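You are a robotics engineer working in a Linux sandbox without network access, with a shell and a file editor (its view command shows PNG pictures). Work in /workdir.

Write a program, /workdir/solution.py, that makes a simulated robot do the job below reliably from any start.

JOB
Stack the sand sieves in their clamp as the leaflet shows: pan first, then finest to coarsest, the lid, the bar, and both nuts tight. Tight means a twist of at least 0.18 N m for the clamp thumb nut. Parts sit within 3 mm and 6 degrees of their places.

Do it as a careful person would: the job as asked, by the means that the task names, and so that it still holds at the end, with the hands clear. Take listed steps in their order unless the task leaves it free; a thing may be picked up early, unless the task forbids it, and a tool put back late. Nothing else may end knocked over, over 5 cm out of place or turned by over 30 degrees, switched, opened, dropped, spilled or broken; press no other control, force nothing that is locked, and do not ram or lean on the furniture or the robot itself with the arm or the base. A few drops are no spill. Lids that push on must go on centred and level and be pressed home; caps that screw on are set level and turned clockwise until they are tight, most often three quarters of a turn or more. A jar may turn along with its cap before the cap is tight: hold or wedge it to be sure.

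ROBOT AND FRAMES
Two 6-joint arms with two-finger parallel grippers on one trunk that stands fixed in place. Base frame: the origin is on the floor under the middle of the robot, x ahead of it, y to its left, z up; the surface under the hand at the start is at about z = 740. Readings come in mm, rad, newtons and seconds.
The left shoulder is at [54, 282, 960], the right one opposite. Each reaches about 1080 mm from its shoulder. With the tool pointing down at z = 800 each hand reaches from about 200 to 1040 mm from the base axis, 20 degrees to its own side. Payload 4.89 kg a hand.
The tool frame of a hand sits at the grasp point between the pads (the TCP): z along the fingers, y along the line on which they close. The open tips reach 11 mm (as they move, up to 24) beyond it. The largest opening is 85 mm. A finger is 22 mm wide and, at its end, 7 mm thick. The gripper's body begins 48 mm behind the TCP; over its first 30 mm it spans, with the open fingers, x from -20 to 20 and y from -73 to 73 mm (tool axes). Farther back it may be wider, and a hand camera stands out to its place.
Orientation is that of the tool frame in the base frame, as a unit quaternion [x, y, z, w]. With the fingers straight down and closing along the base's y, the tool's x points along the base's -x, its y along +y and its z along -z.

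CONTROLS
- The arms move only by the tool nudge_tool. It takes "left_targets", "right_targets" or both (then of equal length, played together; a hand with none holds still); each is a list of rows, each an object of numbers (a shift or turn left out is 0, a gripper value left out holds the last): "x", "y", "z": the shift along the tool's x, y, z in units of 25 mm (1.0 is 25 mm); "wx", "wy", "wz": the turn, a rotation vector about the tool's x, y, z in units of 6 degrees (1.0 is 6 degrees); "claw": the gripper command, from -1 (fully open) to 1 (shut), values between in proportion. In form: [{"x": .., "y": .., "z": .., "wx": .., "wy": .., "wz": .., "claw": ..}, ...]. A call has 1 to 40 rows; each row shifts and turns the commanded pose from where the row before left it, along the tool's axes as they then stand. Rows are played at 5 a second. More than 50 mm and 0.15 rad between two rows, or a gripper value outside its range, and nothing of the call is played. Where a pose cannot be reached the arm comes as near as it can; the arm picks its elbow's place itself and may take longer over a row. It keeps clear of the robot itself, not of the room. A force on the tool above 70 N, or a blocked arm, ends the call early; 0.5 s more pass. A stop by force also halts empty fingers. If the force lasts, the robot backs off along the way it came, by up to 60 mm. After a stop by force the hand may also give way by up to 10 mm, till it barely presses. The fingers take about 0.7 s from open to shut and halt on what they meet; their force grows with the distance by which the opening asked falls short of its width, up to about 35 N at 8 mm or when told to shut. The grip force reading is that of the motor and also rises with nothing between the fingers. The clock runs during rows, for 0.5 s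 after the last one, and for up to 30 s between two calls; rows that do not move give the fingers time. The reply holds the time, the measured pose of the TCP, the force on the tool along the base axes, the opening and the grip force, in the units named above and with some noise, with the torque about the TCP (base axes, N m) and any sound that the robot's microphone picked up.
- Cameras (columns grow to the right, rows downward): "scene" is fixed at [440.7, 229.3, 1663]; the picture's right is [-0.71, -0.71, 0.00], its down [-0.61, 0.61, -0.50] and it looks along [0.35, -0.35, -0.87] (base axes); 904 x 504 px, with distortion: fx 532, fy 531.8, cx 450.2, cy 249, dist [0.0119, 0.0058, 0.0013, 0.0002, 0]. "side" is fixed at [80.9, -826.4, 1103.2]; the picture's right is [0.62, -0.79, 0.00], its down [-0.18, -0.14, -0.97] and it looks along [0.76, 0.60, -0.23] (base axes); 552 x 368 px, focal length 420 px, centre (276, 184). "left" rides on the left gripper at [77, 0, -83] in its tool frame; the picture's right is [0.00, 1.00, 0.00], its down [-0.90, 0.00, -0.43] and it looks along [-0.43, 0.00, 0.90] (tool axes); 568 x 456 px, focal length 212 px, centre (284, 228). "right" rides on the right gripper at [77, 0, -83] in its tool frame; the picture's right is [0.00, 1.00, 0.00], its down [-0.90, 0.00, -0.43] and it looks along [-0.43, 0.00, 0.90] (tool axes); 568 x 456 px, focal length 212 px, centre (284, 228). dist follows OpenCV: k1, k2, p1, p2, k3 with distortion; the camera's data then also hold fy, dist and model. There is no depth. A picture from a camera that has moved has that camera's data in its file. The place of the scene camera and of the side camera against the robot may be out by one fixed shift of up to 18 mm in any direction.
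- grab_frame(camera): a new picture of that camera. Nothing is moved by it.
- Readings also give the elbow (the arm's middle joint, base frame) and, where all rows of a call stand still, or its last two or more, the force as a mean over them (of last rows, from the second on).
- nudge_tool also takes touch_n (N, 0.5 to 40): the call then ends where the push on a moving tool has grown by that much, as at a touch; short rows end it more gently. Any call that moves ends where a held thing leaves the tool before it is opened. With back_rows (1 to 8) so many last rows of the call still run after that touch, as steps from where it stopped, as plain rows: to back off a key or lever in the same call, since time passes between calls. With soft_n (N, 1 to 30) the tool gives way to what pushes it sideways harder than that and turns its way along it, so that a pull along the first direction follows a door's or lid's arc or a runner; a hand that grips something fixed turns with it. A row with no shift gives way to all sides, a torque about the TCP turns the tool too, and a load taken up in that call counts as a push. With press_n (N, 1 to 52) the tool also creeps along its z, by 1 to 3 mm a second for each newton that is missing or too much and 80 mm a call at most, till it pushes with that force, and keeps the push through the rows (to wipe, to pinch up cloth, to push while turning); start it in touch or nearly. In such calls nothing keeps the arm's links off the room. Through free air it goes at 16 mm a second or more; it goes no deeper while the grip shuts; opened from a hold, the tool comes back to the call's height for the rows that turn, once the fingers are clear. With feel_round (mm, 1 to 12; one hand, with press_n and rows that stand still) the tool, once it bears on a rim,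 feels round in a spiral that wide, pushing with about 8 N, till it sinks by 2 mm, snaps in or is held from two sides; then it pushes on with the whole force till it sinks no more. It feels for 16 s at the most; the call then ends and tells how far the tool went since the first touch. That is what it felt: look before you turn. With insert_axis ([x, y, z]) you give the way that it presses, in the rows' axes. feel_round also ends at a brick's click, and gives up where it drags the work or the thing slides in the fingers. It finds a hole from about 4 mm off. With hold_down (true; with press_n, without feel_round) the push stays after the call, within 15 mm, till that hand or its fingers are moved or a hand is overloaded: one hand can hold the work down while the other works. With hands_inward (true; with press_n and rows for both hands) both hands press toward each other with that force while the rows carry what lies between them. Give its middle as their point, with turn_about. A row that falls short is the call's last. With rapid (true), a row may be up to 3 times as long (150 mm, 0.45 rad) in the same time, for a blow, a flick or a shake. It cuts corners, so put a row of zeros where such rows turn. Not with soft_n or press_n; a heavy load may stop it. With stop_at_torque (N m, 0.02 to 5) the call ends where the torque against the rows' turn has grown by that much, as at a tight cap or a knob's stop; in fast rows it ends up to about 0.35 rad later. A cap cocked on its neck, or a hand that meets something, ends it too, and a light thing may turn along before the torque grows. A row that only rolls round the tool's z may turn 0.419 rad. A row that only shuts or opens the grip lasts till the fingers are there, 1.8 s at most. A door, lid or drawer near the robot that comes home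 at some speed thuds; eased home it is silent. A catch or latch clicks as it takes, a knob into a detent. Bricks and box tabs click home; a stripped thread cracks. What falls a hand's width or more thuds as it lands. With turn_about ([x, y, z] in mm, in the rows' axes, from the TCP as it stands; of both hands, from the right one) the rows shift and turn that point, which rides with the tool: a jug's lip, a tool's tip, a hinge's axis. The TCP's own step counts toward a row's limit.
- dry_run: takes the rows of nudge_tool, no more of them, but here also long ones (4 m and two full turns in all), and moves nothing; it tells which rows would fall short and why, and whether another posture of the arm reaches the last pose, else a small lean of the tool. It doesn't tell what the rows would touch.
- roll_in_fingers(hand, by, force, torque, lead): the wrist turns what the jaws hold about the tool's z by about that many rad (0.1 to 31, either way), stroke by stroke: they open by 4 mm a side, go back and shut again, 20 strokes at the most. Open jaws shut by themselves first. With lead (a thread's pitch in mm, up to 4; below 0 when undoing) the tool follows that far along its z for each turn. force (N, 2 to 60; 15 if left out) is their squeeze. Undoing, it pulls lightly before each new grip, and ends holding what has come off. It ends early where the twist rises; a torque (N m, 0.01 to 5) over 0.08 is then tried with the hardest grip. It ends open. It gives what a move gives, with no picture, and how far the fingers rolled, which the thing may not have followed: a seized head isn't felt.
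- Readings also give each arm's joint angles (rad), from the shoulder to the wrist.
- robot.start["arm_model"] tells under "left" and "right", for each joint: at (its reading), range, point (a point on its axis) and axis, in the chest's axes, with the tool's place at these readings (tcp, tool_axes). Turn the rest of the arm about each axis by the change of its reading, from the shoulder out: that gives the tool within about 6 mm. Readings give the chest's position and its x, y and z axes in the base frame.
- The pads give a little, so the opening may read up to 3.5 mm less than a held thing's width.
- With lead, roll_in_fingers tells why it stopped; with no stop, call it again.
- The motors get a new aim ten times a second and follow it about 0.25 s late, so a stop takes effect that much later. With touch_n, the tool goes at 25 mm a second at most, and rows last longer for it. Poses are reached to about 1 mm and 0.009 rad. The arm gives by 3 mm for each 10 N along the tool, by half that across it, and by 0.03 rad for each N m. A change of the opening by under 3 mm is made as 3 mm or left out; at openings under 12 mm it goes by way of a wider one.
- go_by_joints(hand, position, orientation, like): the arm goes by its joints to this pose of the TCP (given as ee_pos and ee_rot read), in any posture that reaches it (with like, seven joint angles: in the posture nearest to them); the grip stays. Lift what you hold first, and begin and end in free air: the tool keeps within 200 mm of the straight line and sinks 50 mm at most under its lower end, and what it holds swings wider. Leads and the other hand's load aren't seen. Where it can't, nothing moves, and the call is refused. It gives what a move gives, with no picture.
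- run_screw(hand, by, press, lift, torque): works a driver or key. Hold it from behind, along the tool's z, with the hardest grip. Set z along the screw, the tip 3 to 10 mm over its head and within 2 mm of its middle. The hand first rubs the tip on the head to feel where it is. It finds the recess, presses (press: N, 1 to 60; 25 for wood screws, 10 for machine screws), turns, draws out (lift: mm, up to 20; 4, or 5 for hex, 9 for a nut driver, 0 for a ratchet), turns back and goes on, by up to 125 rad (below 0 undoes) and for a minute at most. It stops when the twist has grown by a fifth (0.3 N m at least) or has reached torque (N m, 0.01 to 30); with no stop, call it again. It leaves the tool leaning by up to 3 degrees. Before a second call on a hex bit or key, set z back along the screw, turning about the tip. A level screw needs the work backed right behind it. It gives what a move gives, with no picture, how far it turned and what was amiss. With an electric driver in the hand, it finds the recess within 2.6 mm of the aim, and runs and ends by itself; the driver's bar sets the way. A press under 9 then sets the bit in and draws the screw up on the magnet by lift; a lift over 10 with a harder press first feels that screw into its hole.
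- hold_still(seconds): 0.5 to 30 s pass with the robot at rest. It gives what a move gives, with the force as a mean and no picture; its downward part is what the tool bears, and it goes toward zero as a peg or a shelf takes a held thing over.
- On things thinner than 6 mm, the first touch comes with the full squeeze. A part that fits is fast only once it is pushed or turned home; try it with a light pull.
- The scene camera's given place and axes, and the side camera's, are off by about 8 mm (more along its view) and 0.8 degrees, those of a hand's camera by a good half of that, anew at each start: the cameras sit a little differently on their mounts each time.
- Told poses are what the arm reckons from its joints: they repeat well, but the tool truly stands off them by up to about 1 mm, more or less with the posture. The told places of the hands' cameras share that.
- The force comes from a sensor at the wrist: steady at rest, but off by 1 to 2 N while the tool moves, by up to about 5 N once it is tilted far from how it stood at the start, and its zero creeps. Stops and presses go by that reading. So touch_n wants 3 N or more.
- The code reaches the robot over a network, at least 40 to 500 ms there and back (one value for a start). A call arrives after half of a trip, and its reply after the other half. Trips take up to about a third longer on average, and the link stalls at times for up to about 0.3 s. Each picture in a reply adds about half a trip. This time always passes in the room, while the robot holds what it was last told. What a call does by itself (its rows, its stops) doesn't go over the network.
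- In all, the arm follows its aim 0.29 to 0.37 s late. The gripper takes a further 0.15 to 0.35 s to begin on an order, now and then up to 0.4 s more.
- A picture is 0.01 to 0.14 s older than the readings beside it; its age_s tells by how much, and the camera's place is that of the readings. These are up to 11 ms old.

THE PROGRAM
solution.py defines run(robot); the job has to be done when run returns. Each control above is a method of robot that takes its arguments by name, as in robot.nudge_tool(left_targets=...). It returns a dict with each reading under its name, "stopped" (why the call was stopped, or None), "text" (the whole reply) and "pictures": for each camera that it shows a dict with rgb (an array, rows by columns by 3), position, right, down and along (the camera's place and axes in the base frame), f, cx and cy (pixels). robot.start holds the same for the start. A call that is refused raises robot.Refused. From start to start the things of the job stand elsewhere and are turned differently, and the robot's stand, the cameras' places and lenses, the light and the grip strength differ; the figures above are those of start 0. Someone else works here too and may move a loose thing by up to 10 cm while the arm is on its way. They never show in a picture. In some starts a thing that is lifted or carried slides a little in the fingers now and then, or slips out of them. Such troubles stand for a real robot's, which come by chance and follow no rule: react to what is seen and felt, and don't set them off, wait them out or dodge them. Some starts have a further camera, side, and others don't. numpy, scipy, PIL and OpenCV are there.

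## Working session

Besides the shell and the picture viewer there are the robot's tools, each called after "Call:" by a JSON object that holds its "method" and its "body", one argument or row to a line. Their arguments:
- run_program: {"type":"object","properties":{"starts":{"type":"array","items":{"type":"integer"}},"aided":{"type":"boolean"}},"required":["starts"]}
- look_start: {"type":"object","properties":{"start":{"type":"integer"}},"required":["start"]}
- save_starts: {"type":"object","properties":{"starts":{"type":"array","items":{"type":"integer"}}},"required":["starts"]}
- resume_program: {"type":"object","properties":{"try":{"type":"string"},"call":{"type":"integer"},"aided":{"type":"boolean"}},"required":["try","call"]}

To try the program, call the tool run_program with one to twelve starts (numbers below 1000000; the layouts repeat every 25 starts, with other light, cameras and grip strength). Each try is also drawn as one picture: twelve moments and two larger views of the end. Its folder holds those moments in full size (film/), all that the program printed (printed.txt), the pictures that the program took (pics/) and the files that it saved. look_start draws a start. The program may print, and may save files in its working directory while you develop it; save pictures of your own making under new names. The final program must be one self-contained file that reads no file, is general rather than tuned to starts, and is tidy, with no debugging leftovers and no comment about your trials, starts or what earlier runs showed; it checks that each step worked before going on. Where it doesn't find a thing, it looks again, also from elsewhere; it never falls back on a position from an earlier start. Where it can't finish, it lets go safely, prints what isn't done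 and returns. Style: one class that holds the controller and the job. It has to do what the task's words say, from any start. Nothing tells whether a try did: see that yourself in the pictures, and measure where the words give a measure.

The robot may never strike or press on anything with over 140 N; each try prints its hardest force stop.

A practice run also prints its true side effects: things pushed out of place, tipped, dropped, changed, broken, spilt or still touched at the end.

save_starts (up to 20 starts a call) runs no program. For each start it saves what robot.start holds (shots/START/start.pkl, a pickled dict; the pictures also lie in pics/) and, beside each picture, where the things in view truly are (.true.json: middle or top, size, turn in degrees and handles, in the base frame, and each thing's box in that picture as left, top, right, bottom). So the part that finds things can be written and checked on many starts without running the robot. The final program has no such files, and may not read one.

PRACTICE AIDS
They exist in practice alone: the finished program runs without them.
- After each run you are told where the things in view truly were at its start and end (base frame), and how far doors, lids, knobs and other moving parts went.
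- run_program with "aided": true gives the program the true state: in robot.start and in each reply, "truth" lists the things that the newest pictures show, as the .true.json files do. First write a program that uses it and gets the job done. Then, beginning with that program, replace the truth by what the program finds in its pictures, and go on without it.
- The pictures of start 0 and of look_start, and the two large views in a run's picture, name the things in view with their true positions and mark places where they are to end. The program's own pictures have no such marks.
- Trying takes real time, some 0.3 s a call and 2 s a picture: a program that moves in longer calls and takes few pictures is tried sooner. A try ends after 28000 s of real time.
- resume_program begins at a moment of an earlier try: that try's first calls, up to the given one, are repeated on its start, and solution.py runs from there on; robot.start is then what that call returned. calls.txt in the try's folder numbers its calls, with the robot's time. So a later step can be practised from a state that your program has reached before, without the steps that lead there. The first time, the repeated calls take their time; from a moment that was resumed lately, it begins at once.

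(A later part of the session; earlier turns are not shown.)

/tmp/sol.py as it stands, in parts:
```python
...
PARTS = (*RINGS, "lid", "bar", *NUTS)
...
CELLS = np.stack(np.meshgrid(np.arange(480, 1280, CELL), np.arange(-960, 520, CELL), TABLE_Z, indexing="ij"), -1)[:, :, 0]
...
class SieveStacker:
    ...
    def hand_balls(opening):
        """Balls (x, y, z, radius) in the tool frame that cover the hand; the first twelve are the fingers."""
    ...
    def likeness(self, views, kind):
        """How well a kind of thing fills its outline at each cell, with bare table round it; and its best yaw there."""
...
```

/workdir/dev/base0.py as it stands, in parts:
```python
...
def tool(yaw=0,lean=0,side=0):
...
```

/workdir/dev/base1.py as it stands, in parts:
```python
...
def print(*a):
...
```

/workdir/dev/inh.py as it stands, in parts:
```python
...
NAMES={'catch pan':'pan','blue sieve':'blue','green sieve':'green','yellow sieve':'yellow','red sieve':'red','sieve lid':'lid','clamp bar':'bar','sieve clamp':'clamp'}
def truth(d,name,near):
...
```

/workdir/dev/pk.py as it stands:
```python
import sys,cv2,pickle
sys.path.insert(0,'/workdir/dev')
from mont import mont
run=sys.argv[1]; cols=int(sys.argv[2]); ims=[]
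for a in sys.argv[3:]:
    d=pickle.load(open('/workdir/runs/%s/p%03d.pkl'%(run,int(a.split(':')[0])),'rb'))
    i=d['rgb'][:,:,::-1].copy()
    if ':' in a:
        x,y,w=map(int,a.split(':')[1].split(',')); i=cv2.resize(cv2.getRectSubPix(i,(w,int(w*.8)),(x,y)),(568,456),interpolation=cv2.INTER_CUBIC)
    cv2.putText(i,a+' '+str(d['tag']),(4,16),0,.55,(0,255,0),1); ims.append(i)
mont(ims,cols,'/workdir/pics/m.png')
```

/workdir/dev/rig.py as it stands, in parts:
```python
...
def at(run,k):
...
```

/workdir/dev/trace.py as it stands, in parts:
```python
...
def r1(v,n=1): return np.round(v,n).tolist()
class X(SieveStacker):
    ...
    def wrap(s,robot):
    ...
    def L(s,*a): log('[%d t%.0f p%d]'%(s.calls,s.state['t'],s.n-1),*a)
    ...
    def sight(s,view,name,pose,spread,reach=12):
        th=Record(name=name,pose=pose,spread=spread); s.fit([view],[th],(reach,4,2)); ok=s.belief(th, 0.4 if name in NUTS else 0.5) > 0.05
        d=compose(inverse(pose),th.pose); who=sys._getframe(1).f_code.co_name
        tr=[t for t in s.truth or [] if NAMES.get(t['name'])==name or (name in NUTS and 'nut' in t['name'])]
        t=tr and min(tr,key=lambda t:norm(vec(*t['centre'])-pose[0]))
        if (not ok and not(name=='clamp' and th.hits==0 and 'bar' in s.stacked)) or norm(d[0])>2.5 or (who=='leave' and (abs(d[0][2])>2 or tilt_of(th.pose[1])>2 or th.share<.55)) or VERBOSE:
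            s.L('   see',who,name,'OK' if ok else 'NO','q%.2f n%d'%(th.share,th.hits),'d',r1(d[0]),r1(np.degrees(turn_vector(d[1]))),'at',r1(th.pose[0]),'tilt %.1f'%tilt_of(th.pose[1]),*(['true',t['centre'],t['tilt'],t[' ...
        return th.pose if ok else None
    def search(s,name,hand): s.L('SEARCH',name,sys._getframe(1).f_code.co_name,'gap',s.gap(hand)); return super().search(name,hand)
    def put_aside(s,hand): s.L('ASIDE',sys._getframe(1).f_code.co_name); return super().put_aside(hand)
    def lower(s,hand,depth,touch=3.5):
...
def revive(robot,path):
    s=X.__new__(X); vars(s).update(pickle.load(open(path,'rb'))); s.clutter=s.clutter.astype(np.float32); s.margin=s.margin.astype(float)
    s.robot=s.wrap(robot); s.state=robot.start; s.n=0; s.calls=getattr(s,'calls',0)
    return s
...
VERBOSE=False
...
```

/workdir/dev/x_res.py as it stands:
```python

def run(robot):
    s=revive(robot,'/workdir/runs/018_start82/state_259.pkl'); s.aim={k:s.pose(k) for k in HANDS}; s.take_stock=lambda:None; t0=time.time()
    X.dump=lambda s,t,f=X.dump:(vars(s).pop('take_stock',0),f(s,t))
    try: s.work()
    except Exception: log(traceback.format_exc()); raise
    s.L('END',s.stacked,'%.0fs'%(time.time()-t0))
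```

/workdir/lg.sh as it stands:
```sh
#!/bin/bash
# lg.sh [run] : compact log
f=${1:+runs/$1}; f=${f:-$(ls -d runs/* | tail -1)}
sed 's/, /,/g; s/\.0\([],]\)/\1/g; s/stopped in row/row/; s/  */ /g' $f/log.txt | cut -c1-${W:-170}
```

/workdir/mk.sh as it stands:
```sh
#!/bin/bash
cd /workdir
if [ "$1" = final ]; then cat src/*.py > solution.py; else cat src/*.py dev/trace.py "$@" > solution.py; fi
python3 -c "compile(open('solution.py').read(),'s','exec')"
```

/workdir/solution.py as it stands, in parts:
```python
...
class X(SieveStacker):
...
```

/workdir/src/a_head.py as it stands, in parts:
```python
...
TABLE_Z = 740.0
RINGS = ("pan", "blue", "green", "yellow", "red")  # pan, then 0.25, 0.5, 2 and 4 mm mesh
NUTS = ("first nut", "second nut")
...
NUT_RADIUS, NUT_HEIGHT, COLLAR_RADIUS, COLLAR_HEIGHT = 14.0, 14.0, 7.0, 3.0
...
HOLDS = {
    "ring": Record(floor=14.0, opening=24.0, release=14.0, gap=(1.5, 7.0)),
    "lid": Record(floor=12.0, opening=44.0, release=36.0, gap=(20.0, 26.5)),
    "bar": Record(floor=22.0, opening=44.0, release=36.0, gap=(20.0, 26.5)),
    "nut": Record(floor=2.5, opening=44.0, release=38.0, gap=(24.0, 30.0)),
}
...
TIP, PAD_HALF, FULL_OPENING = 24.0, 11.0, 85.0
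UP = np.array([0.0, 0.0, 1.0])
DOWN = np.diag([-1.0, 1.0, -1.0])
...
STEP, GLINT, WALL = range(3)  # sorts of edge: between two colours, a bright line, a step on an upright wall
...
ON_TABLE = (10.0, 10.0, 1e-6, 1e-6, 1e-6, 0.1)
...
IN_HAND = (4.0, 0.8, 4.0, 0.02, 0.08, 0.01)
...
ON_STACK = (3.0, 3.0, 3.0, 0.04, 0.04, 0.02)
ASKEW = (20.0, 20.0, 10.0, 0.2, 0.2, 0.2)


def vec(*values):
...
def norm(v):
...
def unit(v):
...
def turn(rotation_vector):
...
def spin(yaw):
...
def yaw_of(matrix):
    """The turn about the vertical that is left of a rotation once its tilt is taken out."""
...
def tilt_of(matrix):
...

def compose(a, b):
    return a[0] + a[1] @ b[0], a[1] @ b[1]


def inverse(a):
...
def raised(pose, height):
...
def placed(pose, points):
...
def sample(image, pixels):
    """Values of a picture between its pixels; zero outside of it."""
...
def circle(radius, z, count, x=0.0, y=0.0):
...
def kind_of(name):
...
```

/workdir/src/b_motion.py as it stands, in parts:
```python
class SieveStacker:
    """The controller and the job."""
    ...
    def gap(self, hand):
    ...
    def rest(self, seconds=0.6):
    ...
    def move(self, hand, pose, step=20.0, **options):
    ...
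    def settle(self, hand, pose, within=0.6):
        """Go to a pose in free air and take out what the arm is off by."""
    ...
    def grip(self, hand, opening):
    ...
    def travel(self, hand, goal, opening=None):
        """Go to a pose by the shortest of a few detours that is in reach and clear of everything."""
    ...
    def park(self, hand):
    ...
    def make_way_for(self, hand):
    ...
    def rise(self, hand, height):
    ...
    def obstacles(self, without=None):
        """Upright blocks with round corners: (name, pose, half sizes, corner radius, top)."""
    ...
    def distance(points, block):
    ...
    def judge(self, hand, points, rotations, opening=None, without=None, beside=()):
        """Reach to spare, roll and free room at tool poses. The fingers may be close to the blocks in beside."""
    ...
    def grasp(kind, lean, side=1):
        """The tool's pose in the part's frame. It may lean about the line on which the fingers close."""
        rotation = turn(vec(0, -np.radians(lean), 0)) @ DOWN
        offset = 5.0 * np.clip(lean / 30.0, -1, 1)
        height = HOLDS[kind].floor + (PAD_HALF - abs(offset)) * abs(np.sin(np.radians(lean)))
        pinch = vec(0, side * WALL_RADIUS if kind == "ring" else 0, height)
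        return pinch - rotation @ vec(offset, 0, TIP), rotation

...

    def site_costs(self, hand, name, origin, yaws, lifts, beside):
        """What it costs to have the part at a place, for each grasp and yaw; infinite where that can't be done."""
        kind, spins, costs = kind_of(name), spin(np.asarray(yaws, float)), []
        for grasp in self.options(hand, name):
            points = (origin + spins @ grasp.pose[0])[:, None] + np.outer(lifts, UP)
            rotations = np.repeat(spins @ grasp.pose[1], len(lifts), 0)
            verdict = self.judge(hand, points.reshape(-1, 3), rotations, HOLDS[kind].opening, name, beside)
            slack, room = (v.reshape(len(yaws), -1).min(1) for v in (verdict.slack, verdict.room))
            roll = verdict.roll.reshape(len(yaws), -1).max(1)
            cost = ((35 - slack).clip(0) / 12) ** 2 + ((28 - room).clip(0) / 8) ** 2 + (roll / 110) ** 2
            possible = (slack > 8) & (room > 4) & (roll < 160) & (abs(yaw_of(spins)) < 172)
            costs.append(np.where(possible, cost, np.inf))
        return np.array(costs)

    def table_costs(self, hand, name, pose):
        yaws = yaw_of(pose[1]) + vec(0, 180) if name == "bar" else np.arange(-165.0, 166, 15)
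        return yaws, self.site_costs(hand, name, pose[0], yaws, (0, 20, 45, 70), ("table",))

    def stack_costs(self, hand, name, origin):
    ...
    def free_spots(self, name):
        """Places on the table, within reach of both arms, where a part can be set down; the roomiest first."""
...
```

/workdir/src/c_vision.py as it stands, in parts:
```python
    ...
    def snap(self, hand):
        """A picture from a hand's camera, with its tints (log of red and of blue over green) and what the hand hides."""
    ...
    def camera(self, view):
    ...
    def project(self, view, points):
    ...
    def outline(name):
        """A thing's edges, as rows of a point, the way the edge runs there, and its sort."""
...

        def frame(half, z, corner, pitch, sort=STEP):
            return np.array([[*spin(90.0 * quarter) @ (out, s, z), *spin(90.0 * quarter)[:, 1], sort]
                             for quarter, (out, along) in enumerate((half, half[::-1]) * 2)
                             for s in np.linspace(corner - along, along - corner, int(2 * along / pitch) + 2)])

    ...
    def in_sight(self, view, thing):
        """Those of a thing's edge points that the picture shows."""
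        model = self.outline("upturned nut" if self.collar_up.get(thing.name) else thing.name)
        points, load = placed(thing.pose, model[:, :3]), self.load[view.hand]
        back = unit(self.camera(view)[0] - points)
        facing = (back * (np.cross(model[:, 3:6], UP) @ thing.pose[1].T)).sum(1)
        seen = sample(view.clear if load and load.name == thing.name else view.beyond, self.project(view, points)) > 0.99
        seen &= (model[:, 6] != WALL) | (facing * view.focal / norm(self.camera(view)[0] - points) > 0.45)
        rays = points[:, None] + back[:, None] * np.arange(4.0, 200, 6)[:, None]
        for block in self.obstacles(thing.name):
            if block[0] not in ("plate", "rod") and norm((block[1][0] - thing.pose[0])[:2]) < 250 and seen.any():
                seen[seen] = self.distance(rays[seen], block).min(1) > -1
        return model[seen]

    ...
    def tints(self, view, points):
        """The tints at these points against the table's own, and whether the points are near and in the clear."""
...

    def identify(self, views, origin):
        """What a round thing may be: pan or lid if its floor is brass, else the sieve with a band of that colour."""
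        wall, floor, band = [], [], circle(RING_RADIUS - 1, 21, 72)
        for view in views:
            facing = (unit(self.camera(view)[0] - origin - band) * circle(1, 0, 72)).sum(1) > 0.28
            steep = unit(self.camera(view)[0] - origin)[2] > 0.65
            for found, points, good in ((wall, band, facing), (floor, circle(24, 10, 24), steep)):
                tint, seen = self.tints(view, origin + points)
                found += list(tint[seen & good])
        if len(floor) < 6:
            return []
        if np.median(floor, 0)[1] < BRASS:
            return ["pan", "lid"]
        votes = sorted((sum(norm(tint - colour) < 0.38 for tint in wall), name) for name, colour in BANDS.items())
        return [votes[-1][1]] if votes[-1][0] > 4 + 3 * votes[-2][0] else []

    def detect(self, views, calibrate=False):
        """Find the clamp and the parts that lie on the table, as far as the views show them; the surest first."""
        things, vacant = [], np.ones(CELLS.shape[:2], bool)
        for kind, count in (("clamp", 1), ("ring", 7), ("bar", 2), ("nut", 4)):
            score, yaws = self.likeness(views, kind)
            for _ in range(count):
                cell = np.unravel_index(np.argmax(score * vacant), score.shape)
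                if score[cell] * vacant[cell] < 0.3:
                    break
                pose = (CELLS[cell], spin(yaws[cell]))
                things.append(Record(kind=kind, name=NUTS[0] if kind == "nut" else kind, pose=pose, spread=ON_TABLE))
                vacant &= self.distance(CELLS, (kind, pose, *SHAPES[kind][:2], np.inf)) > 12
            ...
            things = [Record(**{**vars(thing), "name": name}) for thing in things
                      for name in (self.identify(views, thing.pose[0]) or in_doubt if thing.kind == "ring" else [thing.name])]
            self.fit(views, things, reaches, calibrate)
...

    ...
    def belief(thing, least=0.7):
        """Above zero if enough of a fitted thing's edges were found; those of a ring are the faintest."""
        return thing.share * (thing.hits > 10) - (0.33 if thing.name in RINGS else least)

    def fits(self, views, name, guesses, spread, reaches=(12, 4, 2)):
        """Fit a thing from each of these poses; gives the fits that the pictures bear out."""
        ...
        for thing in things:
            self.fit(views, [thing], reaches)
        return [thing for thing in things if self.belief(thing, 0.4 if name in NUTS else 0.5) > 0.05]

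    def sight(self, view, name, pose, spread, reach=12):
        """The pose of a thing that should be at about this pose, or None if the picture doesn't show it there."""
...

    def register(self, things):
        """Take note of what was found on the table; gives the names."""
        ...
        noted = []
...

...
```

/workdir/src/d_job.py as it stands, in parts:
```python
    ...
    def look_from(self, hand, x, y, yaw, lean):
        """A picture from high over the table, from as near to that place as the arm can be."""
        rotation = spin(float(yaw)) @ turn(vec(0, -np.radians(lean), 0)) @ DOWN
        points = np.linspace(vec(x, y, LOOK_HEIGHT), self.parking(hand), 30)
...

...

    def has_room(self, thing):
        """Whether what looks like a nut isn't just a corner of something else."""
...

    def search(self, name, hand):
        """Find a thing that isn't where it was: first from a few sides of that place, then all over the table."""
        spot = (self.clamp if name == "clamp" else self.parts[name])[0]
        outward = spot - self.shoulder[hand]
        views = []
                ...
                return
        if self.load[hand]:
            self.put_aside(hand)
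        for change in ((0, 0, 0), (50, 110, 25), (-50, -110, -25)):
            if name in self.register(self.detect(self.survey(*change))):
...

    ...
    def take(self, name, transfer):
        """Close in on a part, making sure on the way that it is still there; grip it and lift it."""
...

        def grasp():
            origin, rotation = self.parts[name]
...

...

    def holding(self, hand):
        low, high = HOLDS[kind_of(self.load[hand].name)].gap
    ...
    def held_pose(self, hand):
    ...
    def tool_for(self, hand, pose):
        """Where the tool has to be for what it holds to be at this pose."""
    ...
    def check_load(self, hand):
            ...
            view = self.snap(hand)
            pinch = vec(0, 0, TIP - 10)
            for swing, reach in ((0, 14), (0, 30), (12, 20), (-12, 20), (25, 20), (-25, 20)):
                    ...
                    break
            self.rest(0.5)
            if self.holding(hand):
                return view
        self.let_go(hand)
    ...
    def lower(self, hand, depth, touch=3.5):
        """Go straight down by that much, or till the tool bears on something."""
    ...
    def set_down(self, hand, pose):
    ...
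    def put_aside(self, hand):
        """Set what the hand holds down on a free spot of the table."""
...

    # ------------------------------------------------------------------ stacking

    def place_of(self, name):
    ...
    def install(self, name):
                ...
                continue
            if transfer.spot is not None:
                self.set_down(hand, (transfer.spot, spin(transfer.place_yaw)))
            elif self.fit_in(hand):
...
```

View /workdir/pics/m.png

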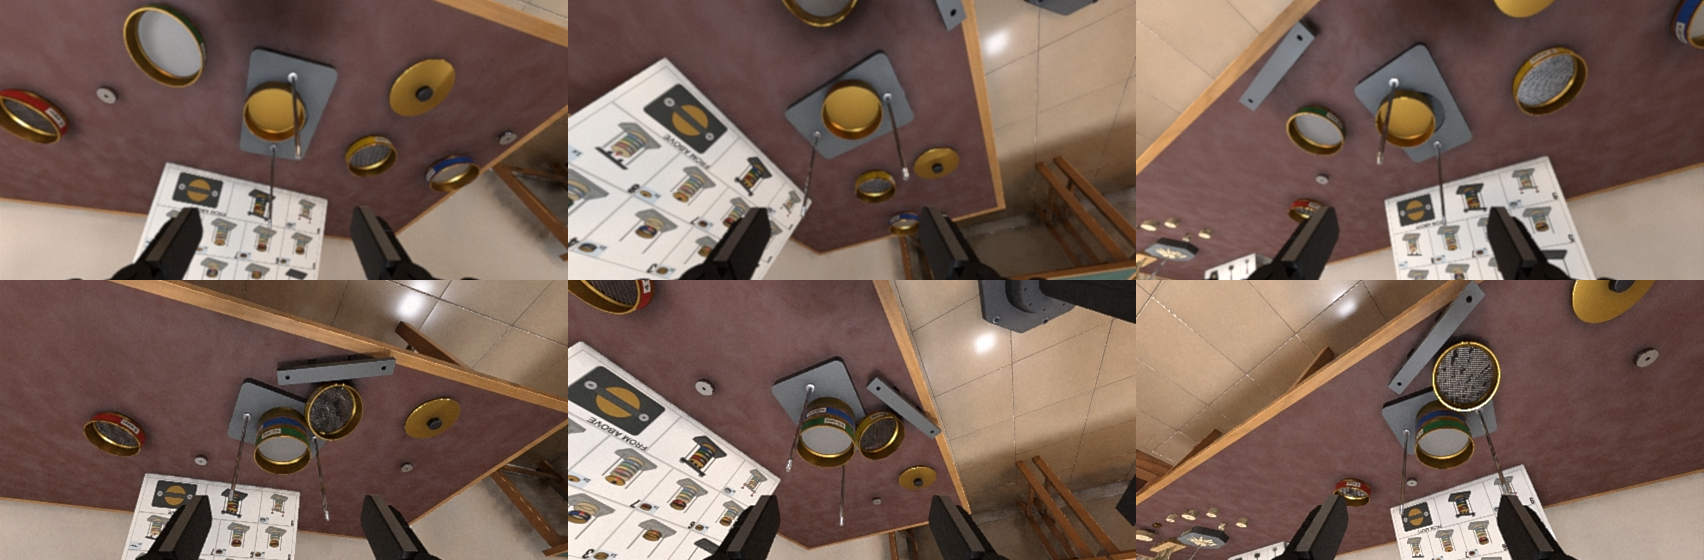

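```bash
cd /workdir && cp -r src src_v1 && python3 - <<'E'
p='src/a_head.py'; s=open(p).read()
s=s.replace('''def compose(a, b):''','''def pitch(angle):
    return turn(vec(0, np.radians(angle), 0))


def compose(a, b):''')
s=s.replace("ASKEW = (20.0, 20.0, 10.0, 0.2, 0.2, 0.2)\n","LEVEL = (20.0, 20.0, 10.0, 1e-6, 1e-6, 1e-6)\nASKEW = (20.0, 20.0, 10.0, 0.2, 0.2, 0.2)\n")
open(p,'w').write(s)

p='src/b_motion.py'; s=open(p).read()
s=s.replace("rotation = turn(vec(0, -np.radians(lean), 0)) @ DOWN","rotation = pitch(-lean) @ DOWN")
s=s.replace('''    def site_costs(self, hand, name, origin, yaws, lifts, beside):''','''    def site_costs(self, hand, name, origin, yaws, lifts, beside, tilt=np.eye(3)):''')
s=s.replace("kind, spins, costs = kind_of(name), spin(np.asarray(yaws, float)), []","kind, spins, costs = kind_of(name), tilt @ spin(np.asarray(yaws, float)), []")
s=s.replace("[:, None] + np.outer(lifts, UP)","[:, None] + np.outer(lifts, tilt[:, 2])")
s=s.replace('''        return yaws, self.site_costs(hand, name, pose[0], yaws, (0, 20, 45, 70), ("table",))
''','''        below = [block[0] for block in self.obstacles(name) if block[4] < pose[0][2] - TABLE_Z + 8]
        lifts = (0, 20, 45, 70) + (120, 170) * ("plate" in below)
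        return yaws, self.site_costs(hand, name, pose[0], yaws, lifts, ("table", *below), pose[1] @ spin(-yaw_of(pose[1])))
''')
open(p,'w').write(s)

p='src/c_vision.py'; s=open(p).read()
s=s.replace("def frame(half, z, corner, pitch, sort=STEP):","def frame(half, z, corner, spacing, sort=STEP):").replace("int(2 * along / pitch)","int(2 * along / spacing)")
s=s.replace('''        return thing.share * (thing.hits > 10) - (0.33 if thing.name in RINGS else least)
''','''        return thing.share * (thing.hits > 10) - {"ring": 0.33, "nut": least - 0.12}.get(kind_of(thing.name), least)
''')
s=s.replace("self.belief(thing, 0.4 if name in NUTS else 0.5) > 0.05]","self.belief(thing, 0.5) > margin]")
s=s.replace("def fits(self, views, name, guesses, spread, reaches=(12, 4, 2)):","def fits(self, views, name, guesses, spread, reaches=(12, 4, 2), margin=0.05):")
s=s.replace('''    def register(self, things):''','''    def sight_part(self, view, name):
        """The pose of a loose part from close by. A nut whose face isn't plain lies collar up."""
        spread = ON_STACK if tilt_of(self.parts[name][1]) > 0.2 else ON_TABLE
        self.collar_up[name] = False
        pose = self.sight(view, name, self.parts[name], spread)
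        if pose is None or name not in NUTS:
            return pose
        face = placed(pose, np.vstack([circle(radius, NUT_HEIGHT, 24) for radius in (6, 7.5, 9)]))
        dark, middle, bright = np.percentile(sample(view.image, self.project(view, face)).mean(-1), (3, 50, 97))
        self.collar_up[name] = bright - dark > 0.5 * middle
        return self.sight(view, name, pose, spread)

    def sight_fallen(self, views, name, radius):
        """The pose of a part that may lie on or against other things, within a radius of where it is taken to be."""
        (origin, rotation), steps = self.parts[name], np.arange(-radius, radius + 1, 20.0)
        spots = origin + vec(*[(x, y, 0) for x in steps for y in steps if np.hypot(x, y) <= radius])
        tops = np.max([block[4] * (self.distance(spots, block) < 0) for block in self.obstacles(name)], 0)
        spots = np.vstack([spots + 8 * UP, (spots + np.outer(tops, UP))[tops > 12]])
        guesses = [(spot, rotation @ spin(yaw)) for spot in spots for yaw in ((-24, -12, 0, 12, 24) if name == "bar" else (0,))]

        def plausible(thing):
            return name in self.identify(views, thing.pose) if name in (*RINGS, "lid") else self.has_room(thing)

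        found = self.fits(views, name, guesses, LEVEL if name in NUTS else ASKEW, (10, 6, 4, 2), -0.1)
        best = max(filter(plausible, found), key=lambda thing: thing.hits, default=None)
        if best and name not in NUTS:
            top = self.outline(name)[0, 2] * UP
            guesses = [compose(best.pose, (top - turn(tip) @ top, turn(tip))) for tip in (*circle(0.2, 0, 8), *circle(0.4, 0, 8))]
            best = max([best] + self.fits(views, name, guesses, ASKEW, (6, 4, 2, 2), 0), key=lambda thing: thing.hits)
        return best.pose if best and self.belief(best) > 0 else None

    def has_room(self, thing):
        """Whether what looks like a nut isn't just a piece of something else."""
        return thing.name not in NUTS or all(self.distance(thing.pose[0] + NUT_HEIGHT * UP, block) > 8
                                             for block in self.obstacles() if block[0] not in NUTS)

    def register(self, things):''')
s=s.replace('''    def identify(self, views, origin):''','''    def identify(self, views, pose):''')
s=s.replace('''            facing = (unit(self.camera(view)[0] - origin - band) * circle(1, 0, 72)).sum(1) > 0.28
            steep = unit(self.camera(view)[0] - origin)[2] > 0.65
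            for found, points, good in ((wall, band, facing), (floor, circle(24, 10, 24), steep)):
                tint, seen = self.tints(view, origin + points)
''','''            eye = placed(inverse(pose), self.camera(view)[0])
            facing = (unit(eye - band) * circle(1, 0, 72)).sum(1) > 0.28
            for found, points, good in ((wall, band, facing), (floor, circle(24, 10, 24), unit(eye)[2] > 0.65)):
                tint, seen = self.tints(view, placed(pose, points))
''')
s=s.replace("self.identify(views, thing.pose[0])","self.identify(views, thing.pose)")
open(p,'w').write(s)

p='src/d_job.py'; s=open(p).read()
s=s.replace("spin(float(yaw)) @ turn(vec(0, -np.radians(lean), 0)) @ DOWN","spin(yaw) @ pitch(-lean) @ DOWN")
i=s.index("    def has_room("); j=s.index("    def search(")
s=s[:i]+s[j:]
i=s.index("        outward = spot - self.shoulder[hand]"); j=s.index("        if self.load[hand]:\n            self.put_aside(hand)\n        for change")
s=s[:i]+'''        outward = np.degrees(np.arctan2(*(spot - self.shoulder[hand])[1::-1]))
        views = [self.look_from(hand, *(spot - 110 * spin(yaw)[:, 0])[:2], yaw, 20) for yaw in outward + vec(45, 0, -45)]
        on_table = name in self.register([thing for thing in self.detect(views) if self.has_room(thing)])
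        if name != "clamp" and not (on_table and name in NUTS):
            pose = self.sight_fallen(views, name, 0 if on_table else 100)
            if pose and (pose[0][2] > TABLE_Z + 4 or not (on_table or name in NUTS)):
                self.parts[name] = pose
                return
        if on_table:
            return
'''+s[j:]
i=s.index("        def grasp():"); j=s.index("    def holding(")
s=s[:i]+'''        def tool(height):
            return compose(compose(self.parts[name], (height * UP, spin(transfer.pick_yaw - yaw_of(planned[1])))), transfer.grasp)

        self.make_way_for(hand)
        if self.travel(hand, tool(70), hold.opening):
            self.setbacks.append((name, hand, transfer.lean))
            self.park(hand)
            return False
        for height in (30, 0):
            pose = self.sight_part(self.snap(hand), name)
            self.parts[name] = pose or self.parts[name]
            if pose is None or norm(pose[0] - planned[0]) > 6:
                break
            if height == 0:
                self.settle(hand, tool(30), 0.8)
            self.move(hand, tool(height), 5, touch_n=6)
            if abs(self.pose(hand)[0] - tool(height)[0])[2] > 3:
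                pose = None
                break
        else:
            self.grip(hand, 0)
            self.load[hand] = Record(name=name, seat=compose(inverse(self.pose(hand)), compose(tool(0), inverse(transfer.grasp))))
            del self.parts[name]
            if self.holding(hand):
                self.rise(hand, 70)
            return self.check_load(hand) is not None
        self.rise(hand, max(0.0, (tool(70)[0] - self.aim[hand][0])[2]))
        if pose is None:
            self.search(name, hand)
        return False

'''+s[j:]
i=s.index("            pinch = vec(0, 0, TIP - 10)"); j=s.index("            self.rest(0.5)\n            if self.holding(hand):\n                return view")
s=s[:i]+'''            pinch, toll = vec(0, 0, TIP - 10), 1.2 if load.name in NUTS else 0.6
            slides = [(vec(x, 0, z), np.eye(3)) for x in (0, -8, 8, -16, 16) for z in (0, -8, 8, 16)]
            slides += [(pinch - pitch(swing) @ pinch, pitch(swing)) for swing in (12, -12, 25, -25)]
            guesses = [compose(view.tool, compose(slide, load.seat)) for slide in slides]
            found = self.fits([view], load.name, guesses, IN_HAND)
            if found:  # each mm of slide has to be borne out by more edge points
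                best = max(found, key=lambda thing: thing.hits - toll * norm(thing.pose[0] - guesses[0][0]))
                load.seat = compose(inverse(view.tool), best.pose)
'''+s[j:]
s=s.replace('''    # ------------------------------------------------------------------ stacking
''','''    def turn_over(self, hand):
        """Right the held nut, which is collar up: stand it on its rim, take a new grip and lay it on its collar."""
        load, here = self.load[hand], self.held_pose(hand)[0]
        first, second = self.grasp("nut", 50), self.grasp("nut", -40)
        sites = [(spot, spin(yaw)) for spot, _, room in self.free_spots(load.name)[::3] if room > 30 for yaw in range(-90, 91, 30)]
        tools = [raised(compose(site, grasp), height)
                 for site in sites for grasp in (first, inverse(load.seat), second) for height in (0, 70)]
        verdict = self.judge(hand, *map(np.array, zip(*tools)), HOLDS["nut"].opening, beside=("table",))
        ease = np.min([verdict.slack - 10, 3 * verdict.room - 12, 140 - verdict.roll], 0).reshape(len(sites), -1).min(1)
        if ease.max() < 0:
            raise RuntimeError(f"found no room to turn the {load.name} over")
        site = sites[np.argmax(ease.clip(None, 30) - [0.02 * norm(spot - here) for spot, _ in sites])]

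        def on_rim(tip, height):
            standing = ((NUT_RADIUS + height) * UP - pitch(tip) @ UP * NUT_HEIGHT / 2, pitch(tip))
            return self.tool_for(hand, compose(site, standing))

        transfer = Record(hand=hand, grasp=first, lean=50, pick_yaw=yaw_of(site[1]))
        if not (self.set_down(hand, site) and norm(self.parts[load.name][0] - site[0]) < 15
                and self.take(load.name, transfer) and self.collar_up[load.name]):
            return
        self.move(hand, on_rim(90, 50))
        self.settle(hand, on_rim(90, 7))
        self.lower(hand, 10)
        self.grip(hand, 2 * NUT_RADIUS + 5)
        self.rise(hand, 6)
        self.load[hand].seat, self.collar_up[load.name] = inverse(second), False
        self.settle(hand, on_rim(-90, 8))
        self.move(hand, on_rim(-90, 0.5), 2, touch_n=5)
        self.grip(hand, 0)
        self.rise(hand, 50)
        self.set_down(hand, site)

    # ------------------------------------------------------------------ stacking
''')
s=s.replace('''            if transfer.spot is not None:
                self.set_down''','''            if self.collar_up[name]:
                self.turn_over(hand)
            elif transfer.spot is not None:
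                self.set_down''')
open(p,'w').write(s)

p='dev/trace.py'; s=open(p).read()
s=s.replace("ok=s.belief(th, 0.4 if name in NUTS else 0.5) > 0.05","ok=s.belief(th, 0.5) > 0.05")
s=s.replace("    def search(s,name,hand): s.L('SEARCH',name,sys._getframe(1).f_code.co_name,'gap',s.gap(hand)); return super().search(name,hand)\n",'''    def true(s,name,near):
        tr=[t for t in s.truth or [] if NAMES.get(t['name'])==name or (name in NUTS and 'nut' in t['name'])]
        return tr and min(tr,key=lambda t:norm(vec(*t['centre'])-near))
    def err(s,name,pose):
        t=s.true(name,pose[0]); return ('err',r1(placed(pose,vec(0,0,t['size'][2]/2))-t['centre'],0),'tilt %.0f/%s'%(tilt_of(pose[1]),t['tilt'])) if t else ()
    def search(s,name,hand):
        s.L('SEARCH',name,sys._getframe(1).f_code.co_name,'gap',s.gap(hand)); super().search(name,hand)
        if name in s.parts: s.L('   found',r1(s.parts[name][0],0),*s.err(name,s.parts[name]))
    def check_load(s,hand):
        a=s.held_pose(hand); n=s.load[hand].name; r=super().check_load(hand)
        if r is not None:
            b=s.held_pose(hand); d=compose(inverse(a),b); e=s.err(n,b)
            if VERBOSE or norm(d[0])>3.5 or (e and norm(e[1])>3.5): s.L('   held',sys._getframe(1).f_code.co_name,n,'d',r1(d[0]),'%.0f'%tilt_of(d[1]),*e)
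        return r
    def turn_over(s,hand): s.L('TURNOVER'); super().turn_over(hand)
    def sight_part(s,view,name):
        r=super().sight_part(view,name)
        if r and name in NUTS:
            t=s.true(name,r[0]); up=s.collar_up[name]
            if up or (t and t['tilt']>5): s.L('   collar',up,'lean %.0f'%tilt_of(view.tool[1]@DOWN),*s.err(name,r))
        return r
''')
s=s.replace("s.robot=s.wrap(robot); s.state=robot.start;","s.collar_up=getattr(s,'collar_up',{}); s.robot=s.wrap(robot); s.state=robot.start;")
open(p,'w').write(s)
E
./mk.sh; cd dev; cat > fall.py <<'E'
from inh import *
for run,ks,name in (('029_start150',(15,16,17),'pan'),('029_start151',(15,16,17),'pan'),('029_start152',(19,20,21),'pan'),('029_start153',(56,57,58),'yellow'),('029_start153',(40,41),'green'),('029_start154',(15,16),'pan'),('029_start155',(15,16),'pan'),('029_start155',(27,28,29),'blue')):
    S,v=at(run,ks[0]); vs=[snap(S,pickle.load(open(f'../runs/{run}/p{k:03d}.pkl','rb'))) for k in ks]
    o,R=S.parts[name]; t=truth(v.d,name,o); t0=time.time(); last=[]
    S.belief=lambda th,*a:(last.append(th),SieveStacker.belief(th,*a))[1]
    p=S.sight_fallen(vs,name,100); x=last[-1]
    print(run,name,t['tilt'],'%.1fs'%(time.time()-t0),p is not None,'%.2f'%x.share,placed(x.pose,vec(0,0,17))-t['centre'],round(tilt_of(x.pose[1])))
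E
python3 fall.py
```

```text
029_start150 pan 0 5.4s True 0.52 [-0.82 -0.5   0.78] 2
029_start151 pan 0 4.6s True 0.48 [0.18 0.65 0.78] 0
029_start152 pan 0 4.9s True 0.34 [-0.44 -0.75  0.66] 3
029_start153 yellow 21 3.6s True 0.76 [-0.18  0.06 -0.34] 20
029_start153 green 0 1.5s True 0.89 [ 0.36 -0.11  0.38] 2
029_start154 pan 15 2.4s False 0.05 [140.6   54.59  11.65] 2
029_start155 pan 7 2.7s True 0.70 [ 0.68  0.65 -0.95] 6
029_start155 blue 14 4.5s True 0.75 [ 1.14  0.49 -0.9 ] 15
```

```bash
cd /workdir && python3 - <<'E'
p='src/c_vision.py'; s=open(p).read()
s=s.replace('''            return name in self.identify(views, thing.pose) if name in (*RINGS, "lid") else self.has_room(thing)
''','''            return self.has_room(thing) and (name not in (*RINGS, "lid") or name in (self.identify(views, thing.pose) or PARTS))
''')
s=s.replace("return best.pose if best and self.belief(best) > 0 else None","return best.pose if best and self.belief(best) > -0.07 else None")
s=s.replace('''        """Whether what looks like a nut isn't just a piece of something else."""
        return thing.name not in NUTS or all(self.distance(thing.pose[0] + NUT_HEIGHT * UP, block) > 8
                                             for block in self.obstacles() if block[0] not in NUTS)
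''','''        """Whether what looks like a part isn't just a piece of something else."""
        return all(self.distance(thing.pose[0] + NUT_HEIGHT * UP, block) > 3
                   for block in self.obstacles(thing.name) if block[0] not in NUTS)
''')
open(p,'w').write(s)
p='src/d_job.py'; s=open(p).read()
s=s.replace("self.register([thing for thing in self.detect(views) if self.has_room(thing)])","self.register([t for t in self.detect(views) if t.name not in NUTS or self.has_room(t)])")
open(p,'w').write(s)
E
./mk.sh; cd dev; python3 fall.py; cd ..; grep -h "register" runs/029_start152/log.txt | head -2 | cut -c1-260; grep -h "see take" runs/029_start152/log.txt| cut -c1-200;  grep -h "register" runs/028_start118/log.txt | head -2 | cut -c1-260; cat res.sh; ./res.sh 028_start142 347
```

```text
029_start150 pan 0 5.7s True 0.52 [-0.82 -0.5   0.78] 2
029_start151 pan 0 4.6s True 0.48 [0.18 0.65 0.78] 0
029_start152 pan 0 4.8s True 0.34 [-0.44 -0.75  0.66] 3
029_start153 yellow 21 3.6s True 0.76 [-0.18  0.06 -0.34] 20
029_start153 green 0 1.4s True 0.89 [ 0.36 -0.11  0.38] 2
029_start154 pan 15 2.4s True 0.67 [ 0.92 -0.72 -0.55] 15
029_start155 pan 7 2.5s True 0.70 [ 0.68  0.65 -0.95] 6
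029_start155 blue 14 3.7s True 0.75 [ 1.14  0.49 -0.9 ] 15
[26 t48 p11] register pan(758,-610)0.62 gre(785,-406)0.86 red(966,-665)0.61 lid(756,-5)0.95 fir(801,234)0.93 yel(909,-16)0.56 bar(672,-364)0.92 fir(890,-521)0.91 blu(914,198)0.52 cla(855,-223)0.81
[36 t68 p15] register pan(705,-635)0.57 fir(890,-522)0.90 red(964,-666)0.50 gre(784,-407)0.45 cla(855,-223)0.78
[31 t62 p13]    see take pan NO q0.02 n0 d [-1.1, -4.2, 0.0] [-0.0, 0.0, 0.0] at [758.0, -613.9, 740.0] tilt 0.0 true [706.0, -634.0, 757.0] 0 -46.0
[26 t50 p11] register pan(677,-486)0.54 gre(698,-729)0.93 red(917,-576)0.83 blu(797,-93)0.82 fir(779,-604)0.98 fir(938,-200)0.98 bar(731,-298)0.98 yel(956,56)0.59 cla(888,-343)0.87
[52 t105 p23] register pan(677,-486)0.60 gre(698,-729)0.91 red(917,-576)0.86 blu(797,-93)0.83 yel(956,57)0.64 fir(938,-200)0.98 fir(779,-604)0.98 bar(731,-298)0.98 lid(623,-73)0.94 cla(888,-343)0.88
#!/bin/bash
# res.sh RUN CALL : build a solution that resumes from that saved state
cd /workdir
cat > dev/x_res.py <<F

def run(robot):
    s=revive(robot,'/workdir/runs/$1/state_$2.pkl'); s.aim={k:s.pose(k) for k in HANDS}; s.take_stock=lambda:None; t0=time.time()
    X.dump=lambda s,t,f=X.dump:(vars(s).pop('take_stock',0),f(s,t))
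    try: s.work()
    except Exception: log(traceback.format_exc()); raise
    s.L('END',s.stacked,'%.0fs'%(time.time()-t0))
F
./mk.sh dev/x_res.py $3
```

Call:
{"method": "resume_program", "body": {
  "try": "028_start142",
  "call": 347,
  "aided": true
}}

```text
start 142: the program ran to its end; ended at 1107 s after 248 calls; force stops 0; side effects: none; picture: runs/030_start142/film.png
truly, at the start (base frame, mm): sieve clamp middle [897.0, -119.0, 841.0], turned 63.0 degrees; catch pan middle [669.0, -407.0, 757.0], turned 70.0 degrees; blue sieve middle [830.0, 70.0, 757.0], turned -90.0 degrees; green sieve middle [873.0, -538.0, 757.0], turned 54.0 degrees; yellow sieve middle [694.0, 269.0, 757.0], turned -19.0 degrees; red sieve middle [821.0, -337.0, 757.0], turned -63.0 degrees; sieve lid middle [917.0, 213.0, 753.0], turned 156.0 degrees; clamp bar middle [700.0, 21.0, 757.0], turned 114.0 degrees; clamp thumb nut middle [930.0, 45.0, 747.0], turned -65.0 degrees; clamp thumb nut middle [652.0, -161.0, 747.0], turned 113.0 degrees
truly, at the end (base frame, mm): sieve clamp middle [896.0, -119.0, 841.0], turned 63.0 degrees; catch pan middle [896.0, -118.0, 769.0], turned 121.0 degrees; blue sieve middle [896.0, -119.0, 796.0], turned -67.0 degrees; green sieve middle [897.0, -119.0, 823.0], turned 120.0 degrees; yellow sieve middle [896.0, -120.0, 850.0], turned -38.0 degrees; red sieve middle [896.0, -120.0, 877.0], turned 38.0 degrees; sieve lid middle [896.0, -119.0, 900.0], turned 126.0 degrees; clamp bar middle [896.0, -119.0, 914.0], turned 63.0 degrees; clamp thumb nut middle [930.0, -53.0, 938.0], turned -148.0 degrees; clamp thumb nut middle [863.0, -185.0, 938.0], turned 37.0 degrees
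The sieves are stacked, and both nuts held against a twist of 0.22 N m.
```

```bash
cd /workdir && W=170 ./lg.sh | head -50
```

```text
[347 t604 p-1] PLAN second nut ('left','lean',30,-45,-30,False,'cost 3.4') 0.1s
[360 t624 p2] SEARCH second nut check_load gap 38.1
[366 t634 p5] register cla(896,-119)0.95
[392 t683 p17] register fir(932,44)0.97 cla(896,-119)0.93
[392 t683 p17] found [932,44,740] err [0,0,0] tilt 0/0
[392 t683 p17] PLAN second nut ('left','lean',30,-45,-30,False,'cost 3.4') 0.1s
[405 t703 p21] held bring second nut d [-0.5,0.1,-3.7] 2 err [2,-2,-1] tilt 2/2
[411 t718 p22] feel ['the left tool went since the first touch: [2.5,-2.1,-4.9]']
[413 t720 p23] held nest second nut d [0.1,0,0] 0 err [4,-2,-1] tilt 0/0
[417 t724 p24] STROKES second nut right lean 30 70.0 100.0
[518 t952 p25] TIGHTEN
[595 t1107 p31] END ['pan','blue','green','yellow','red','lid','bar','first nut','second nut'] 562s
```

```bash
cd /workdir/dev && python3 pk.py 030_start142 3 3 4 5 20:284,280,120 21:284,280,120 22:284,280,120; cat > t.py <<'E'
from inh import *
run='030_start142'
S,v=at(run,3); vs=[snap(S,pickle.load(open(f'../runs/{run}/p{k:03d}.pkl','rb'))) for k in (3,4,5)]
p=vec(932,44,740)
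print(S.likeness(vs,'nut')[0][norm(CELLS-p)<12].max(),[S.tints(v,p+circle(8,14,4))[0].mean(0) for v in vs],S.parts)
print([(t.pose[0],t.share) for t in S.fits(vs,NUTS[1],[(p,np.eye(3))],LEVEL)])
for k in (20,21,22):
    S,v=at(run,k); l=S.load[v.hand]; p=compose(v.tool,l.seat); t=truth(v.d,l.name,p[0]); print(p[0]+7*UP-t['centre'],[(x.pose[0]+7*UP-t['centre'],x.hits) for x in S.fits([v],l.name,[p],IN_HAND)])
E
python3 t.py
```

```text
1.0 [array([-0.23,  0.04], dtype=float32), array([-0.24,  0.05], dtype=float32), array([-0.27,  0.07], dtype=float32)] {'second nut': (array([931.62,  43.58, 740.  ]), array([[ 0.71,  0.71,  0.  ],
       [-0.71,  0.71,  0.  ],
       [ 0.  ,  0.  ,  1.  ]]))}
[(array([932.27,  44.16, 739.12]), np.float64(0.9847505467282347))]
[ 0.5  -1.17  0.51] [(array([ 0.84, -1.07,  0.34]), np.float64(20.0455927778366))]
[ 2.7  -1.62  3.21] [(array([ 2.29, -1.2 , -0.47]), np.float64(20.51221551911196))]
[ 2.22 -1.93 -0.67] [(array([ 2.52, -1.9 , -0.78]), np.float64(22.107418421714282))]
```

View /workdir/pics/m.png

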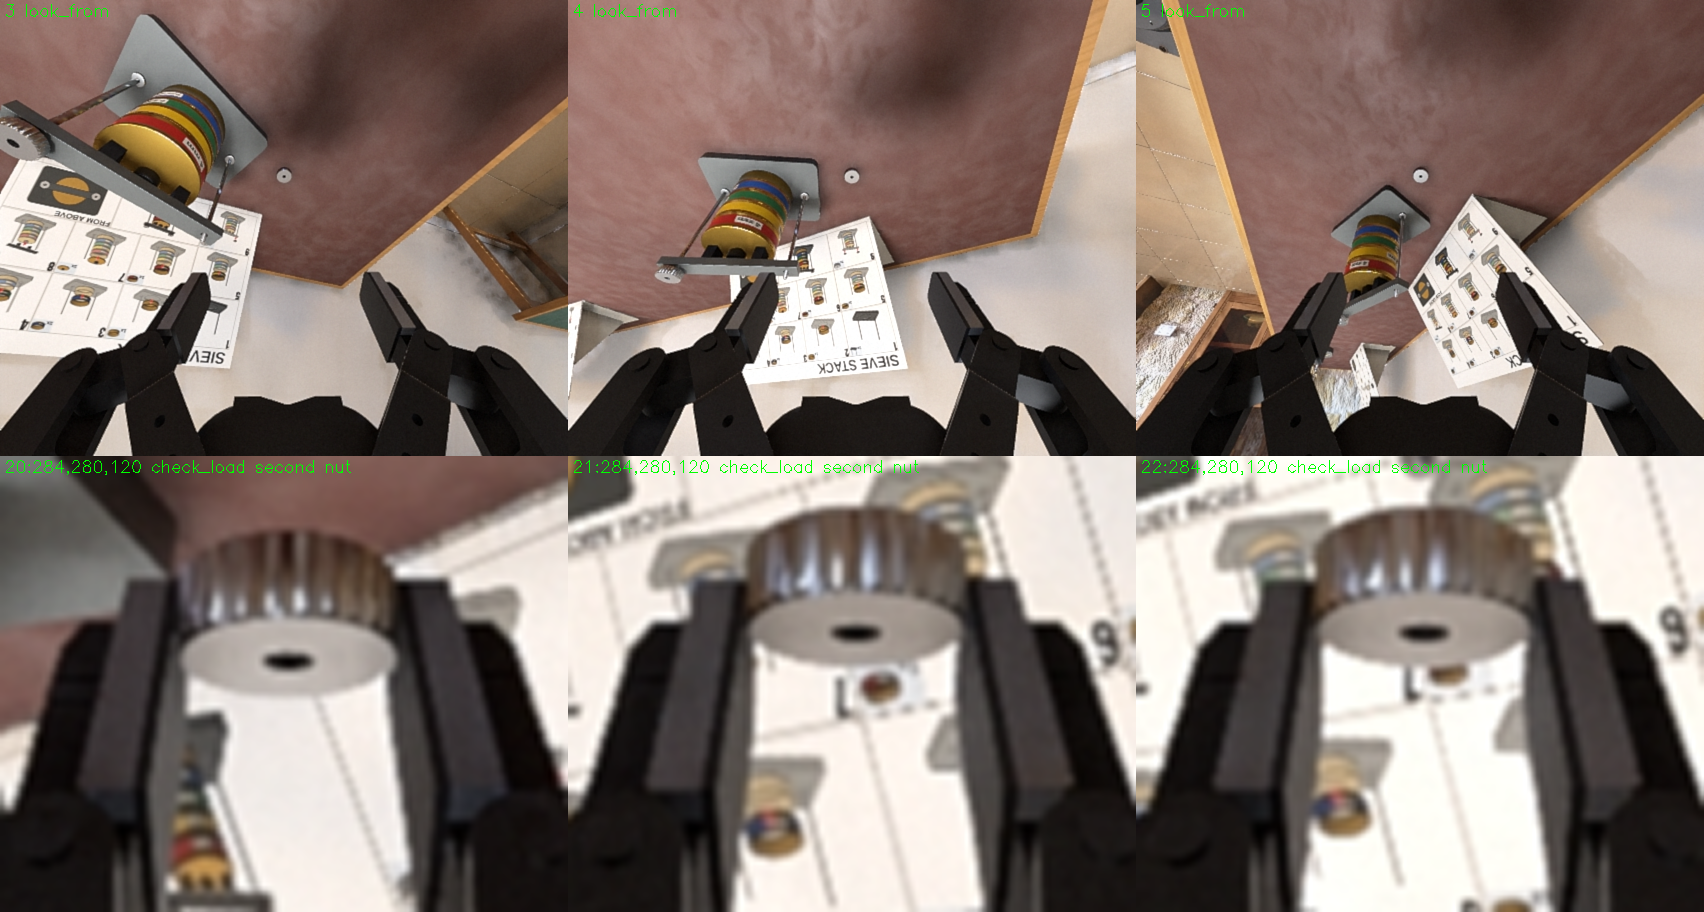

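```bash
cd /workdir && sed -i 's/if block\[0\] not in ("plate", "rod") and norm/if block[0] not in ("plate", "rod", *NUTS) and norm/' src/c_vision.py && cat > dev/x7.py <<'E'

_sp=X.sight_part; _to=X.turn_over
def sp(s,view,name):
    r=_sp(s,view,name)
    if name in NUTS and name not in getattr(s,'flipped',[]): s.collar_up[name]=True
    return r
def to(s,hand):
    n=s.load[hand].name; _to(s,hand); s.flipped=getattr(s,'flipped',[])+[n]
X.sight_part=sp; X.turn_over=to
X.run_down=lambda s,n:None
X.tighten=lambda s:None
E
./res.sh 028_start144 $(ls runs/028_start144/state_* | sed 's/.*state_//; s/.pkl//' | sort -n | sed -n 8p) dev/x7.py; grep revive solution.py | tail -1 | cut -c1-90
```

```text
    s=revive(robot,'/workdir/runs/028_start144/state_225.pkl'); s.aim={k:s.pose(k) for k i
```

Call:
{"method": "resume_program", "body": {
  "try": "028_start144",
  "call": 225,
  "aided": true
}}

```text
start 144: the program ran to its end; ended at 408 s after 26 calls; force stops 0; side effects: none; picture: runs/031_start144/film.png
truly, at the start (base frame, mm): sieve clamp middle [920.0, -239.0, 841.0], turned 76.0 degrees; catch pan middle [702.0, -484.0, 757.0], turned 123.0 degrees; blue sieve middle [886.0, -15.0, 757.0], turned -62.0 degrees; green sieve middle [764.0, -699.0, 757.0], turned 163.0 degrees; yellow sieve middle [724.0, 108.0, 757.0], turned -149.0 degrees; red sieve middle [866.0, -436.0, 757.0], turned 96.0 degrees; sieve lid middle [725.0, -77.0, 753.0], turned 142.0 degrees; clamp bar middle [742.0, -271.0, 757.0], turned 97.0 degrees; clamp thumb nut middle [885.0, 120.0, 747.0], turned -83.0 degrees; clamp thumb nut middle [817.0, -576.0, 747.0], turned 169.0 degrees
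truly, at the end (base frame, mm): sieve clamp middle [920.0, -239.0, 841.0], turned 76.0 degrees; catch pan middle [920.0, -239.0, 769.0], turned -149.0 degrees; blue sieve middle [920.0, -239.0, 796.0], turned -66.0 degrees; green sieve middle [919.0, -238.0, 823.0], turned -96.0 degrees; yellow sieve middle [919.0, -239.0, 850.0], turned -109.0 degrees; red sieve middle [919.0, -239.0, 877.0], turned 152.0 degrees; sieve lid middle [920.0, -239.0, 900.0], turned 157.0 degrees; clamp bar middle [919.0, -240.0, 914.0], turned -105.0 degrees; clamp thumb nut middle [885.0, 120.0, 747.0], turned -83.0 degrees; clamp thumb nut middle [817.0, -560.0, 747.0], turned 169.0 degrees
Not done: found no room to turn the first nut over. Not in place: first nut, second nut. The nuts are not known to be tight.
```

```bash
cd /workdir && W=170 ./lg.sh | head -70
```

```text
[225 t366 p-1] PLAN first nut ('right','lean',20,-15,10,False,'cost 1.9') 0.1s
[225 t366 p-1] PLAN second nut ('right','lean',30,30,0,False,'cost 3.1') 0.1s
[225 t366 p-1] PLAN first nut ('right','lean',0,-15,0,False,'cost 0.4') 0.1s
[225 t366 p-1] PLAN second nut ('right','lean',30,30,10,False,'cost 3.1') 0.1s
[225 t366 p-1] PLAN first nut ('right','lean',0,-15,0,False,'cost 0.4') 0.1s
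[235 t382 p2] TURNOVER
[235 t382 p2] ASIDE clear_away
[248 t402 p3] lowered first nut [-80.5,-249.3,-190.2] F [0.1,-0.1,0.7] gap 28.0
[251 t408 p3] END ['pan','blue','green','yellow','red','lid','bar'] 30s
```

```bash
cd /workdir/dev && cat > t.py <<'E'
from inh import *
S,v=at('031_start144',2); d=pickle.load(open('../runs/028_start144/state_225.pkl','rb')); S.margin=d['margin'].astype(float); S.clutter=d['clutter'].astype(float); S.shoulder=d['shoulder']
B=S.hand_balls(44)
for lean in (60,55,50,46,-30,-35,-40,-45):
    g=S.grasp('nut',lean); z=placed(g,B[:,:3])[:,2]-B[:,3]; i=12+np.argmin(z[12:])
    tools=[compose((vec(760,-400,740),spin(y)),g) for y in range(-90,91,30)]
    r=S.judge('right',*map(np.array,zip(*tools)),44,beside=('table',))
    print(lean,B[i],round(z[i],1),r.slack.round(),r.room.round(),r.roll.round())
E
python3 t.py
```

```text
60 [ 84.   0. -95.  21.] -22.2 [181. 275. 343. 384. 371. 314. 178.] [-22. -22. -22. -22. -22. -22. -22.] [108.  51.  16.   7.  36.  89. 136.]
55 [ 84.   0. -95.  21.] -10.0 [188. 281. 348. 387. 374. 313. 188.] [-10. -10. -10. -10. -10. -10. -10.] [104.  53.  18.   8.  39.  87. 131.]
50 [ 84.   0. -95.  21.] 2.1 [194. 285. 350. 386. 373. 311. 196.] [2. 2. 2. 2. 2. 2. 2.] [101.  55.  19.   9.  41.  85. 126.]
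46 [ 84.   0. -95.  21.] 11.7 [199. 286. 349. 382. 369. 308. 202.] [12. 12. 12. 12. 12. 12. 12.] [ 99.  56.  20.   9.  42.  84. 123.]
-30 [  0.  -36.  -25.8  17. ] 34.1 [218. 149. 100.  83. 100. 148. 214.] [ 34.  34.  34.  26. -18.  16.  34.] [68. 39. 15.  7. 30. 57. 89.]
-35 [  0.  -36.  -25.8  17. ] 32.6 [214. 134.  78.  59.  78. 133. 210.] [ 33.  33.  33.  22. -38.   6.  33.] [65. 37. 14.  6. 28. 54. 87.]
-40 [  0.  -36.  -25.8  17. ] 30.7 [209. 118.  56.  35.  56. 118. 205.] [ 31.  31.  31.  19. -52. -13.  31.] [61. 34. 13.  6. 26. 51. 84.]
-45 [  0.  -36.  -25.8  17. ] 28.5 [203. 102.  35.  12.  35. 103. 200.] [ 28.  28.  28.  15. -49. -31.  28.] [58. 31. 12.  5. 23. 47. 82.]
```

```bash
cd /workdir && sed -i 's/self.grasp("nut", 50), self.grasp("nut", -40)/self.grasp("nut", 43), self.grasp("nut", -47)/; s/grasp=first, lean=50/grasp=first, lean=43/' src/d_job.py && ./res.sh 028_start144 225 dev/x7.py
```

```text
(no output)
```

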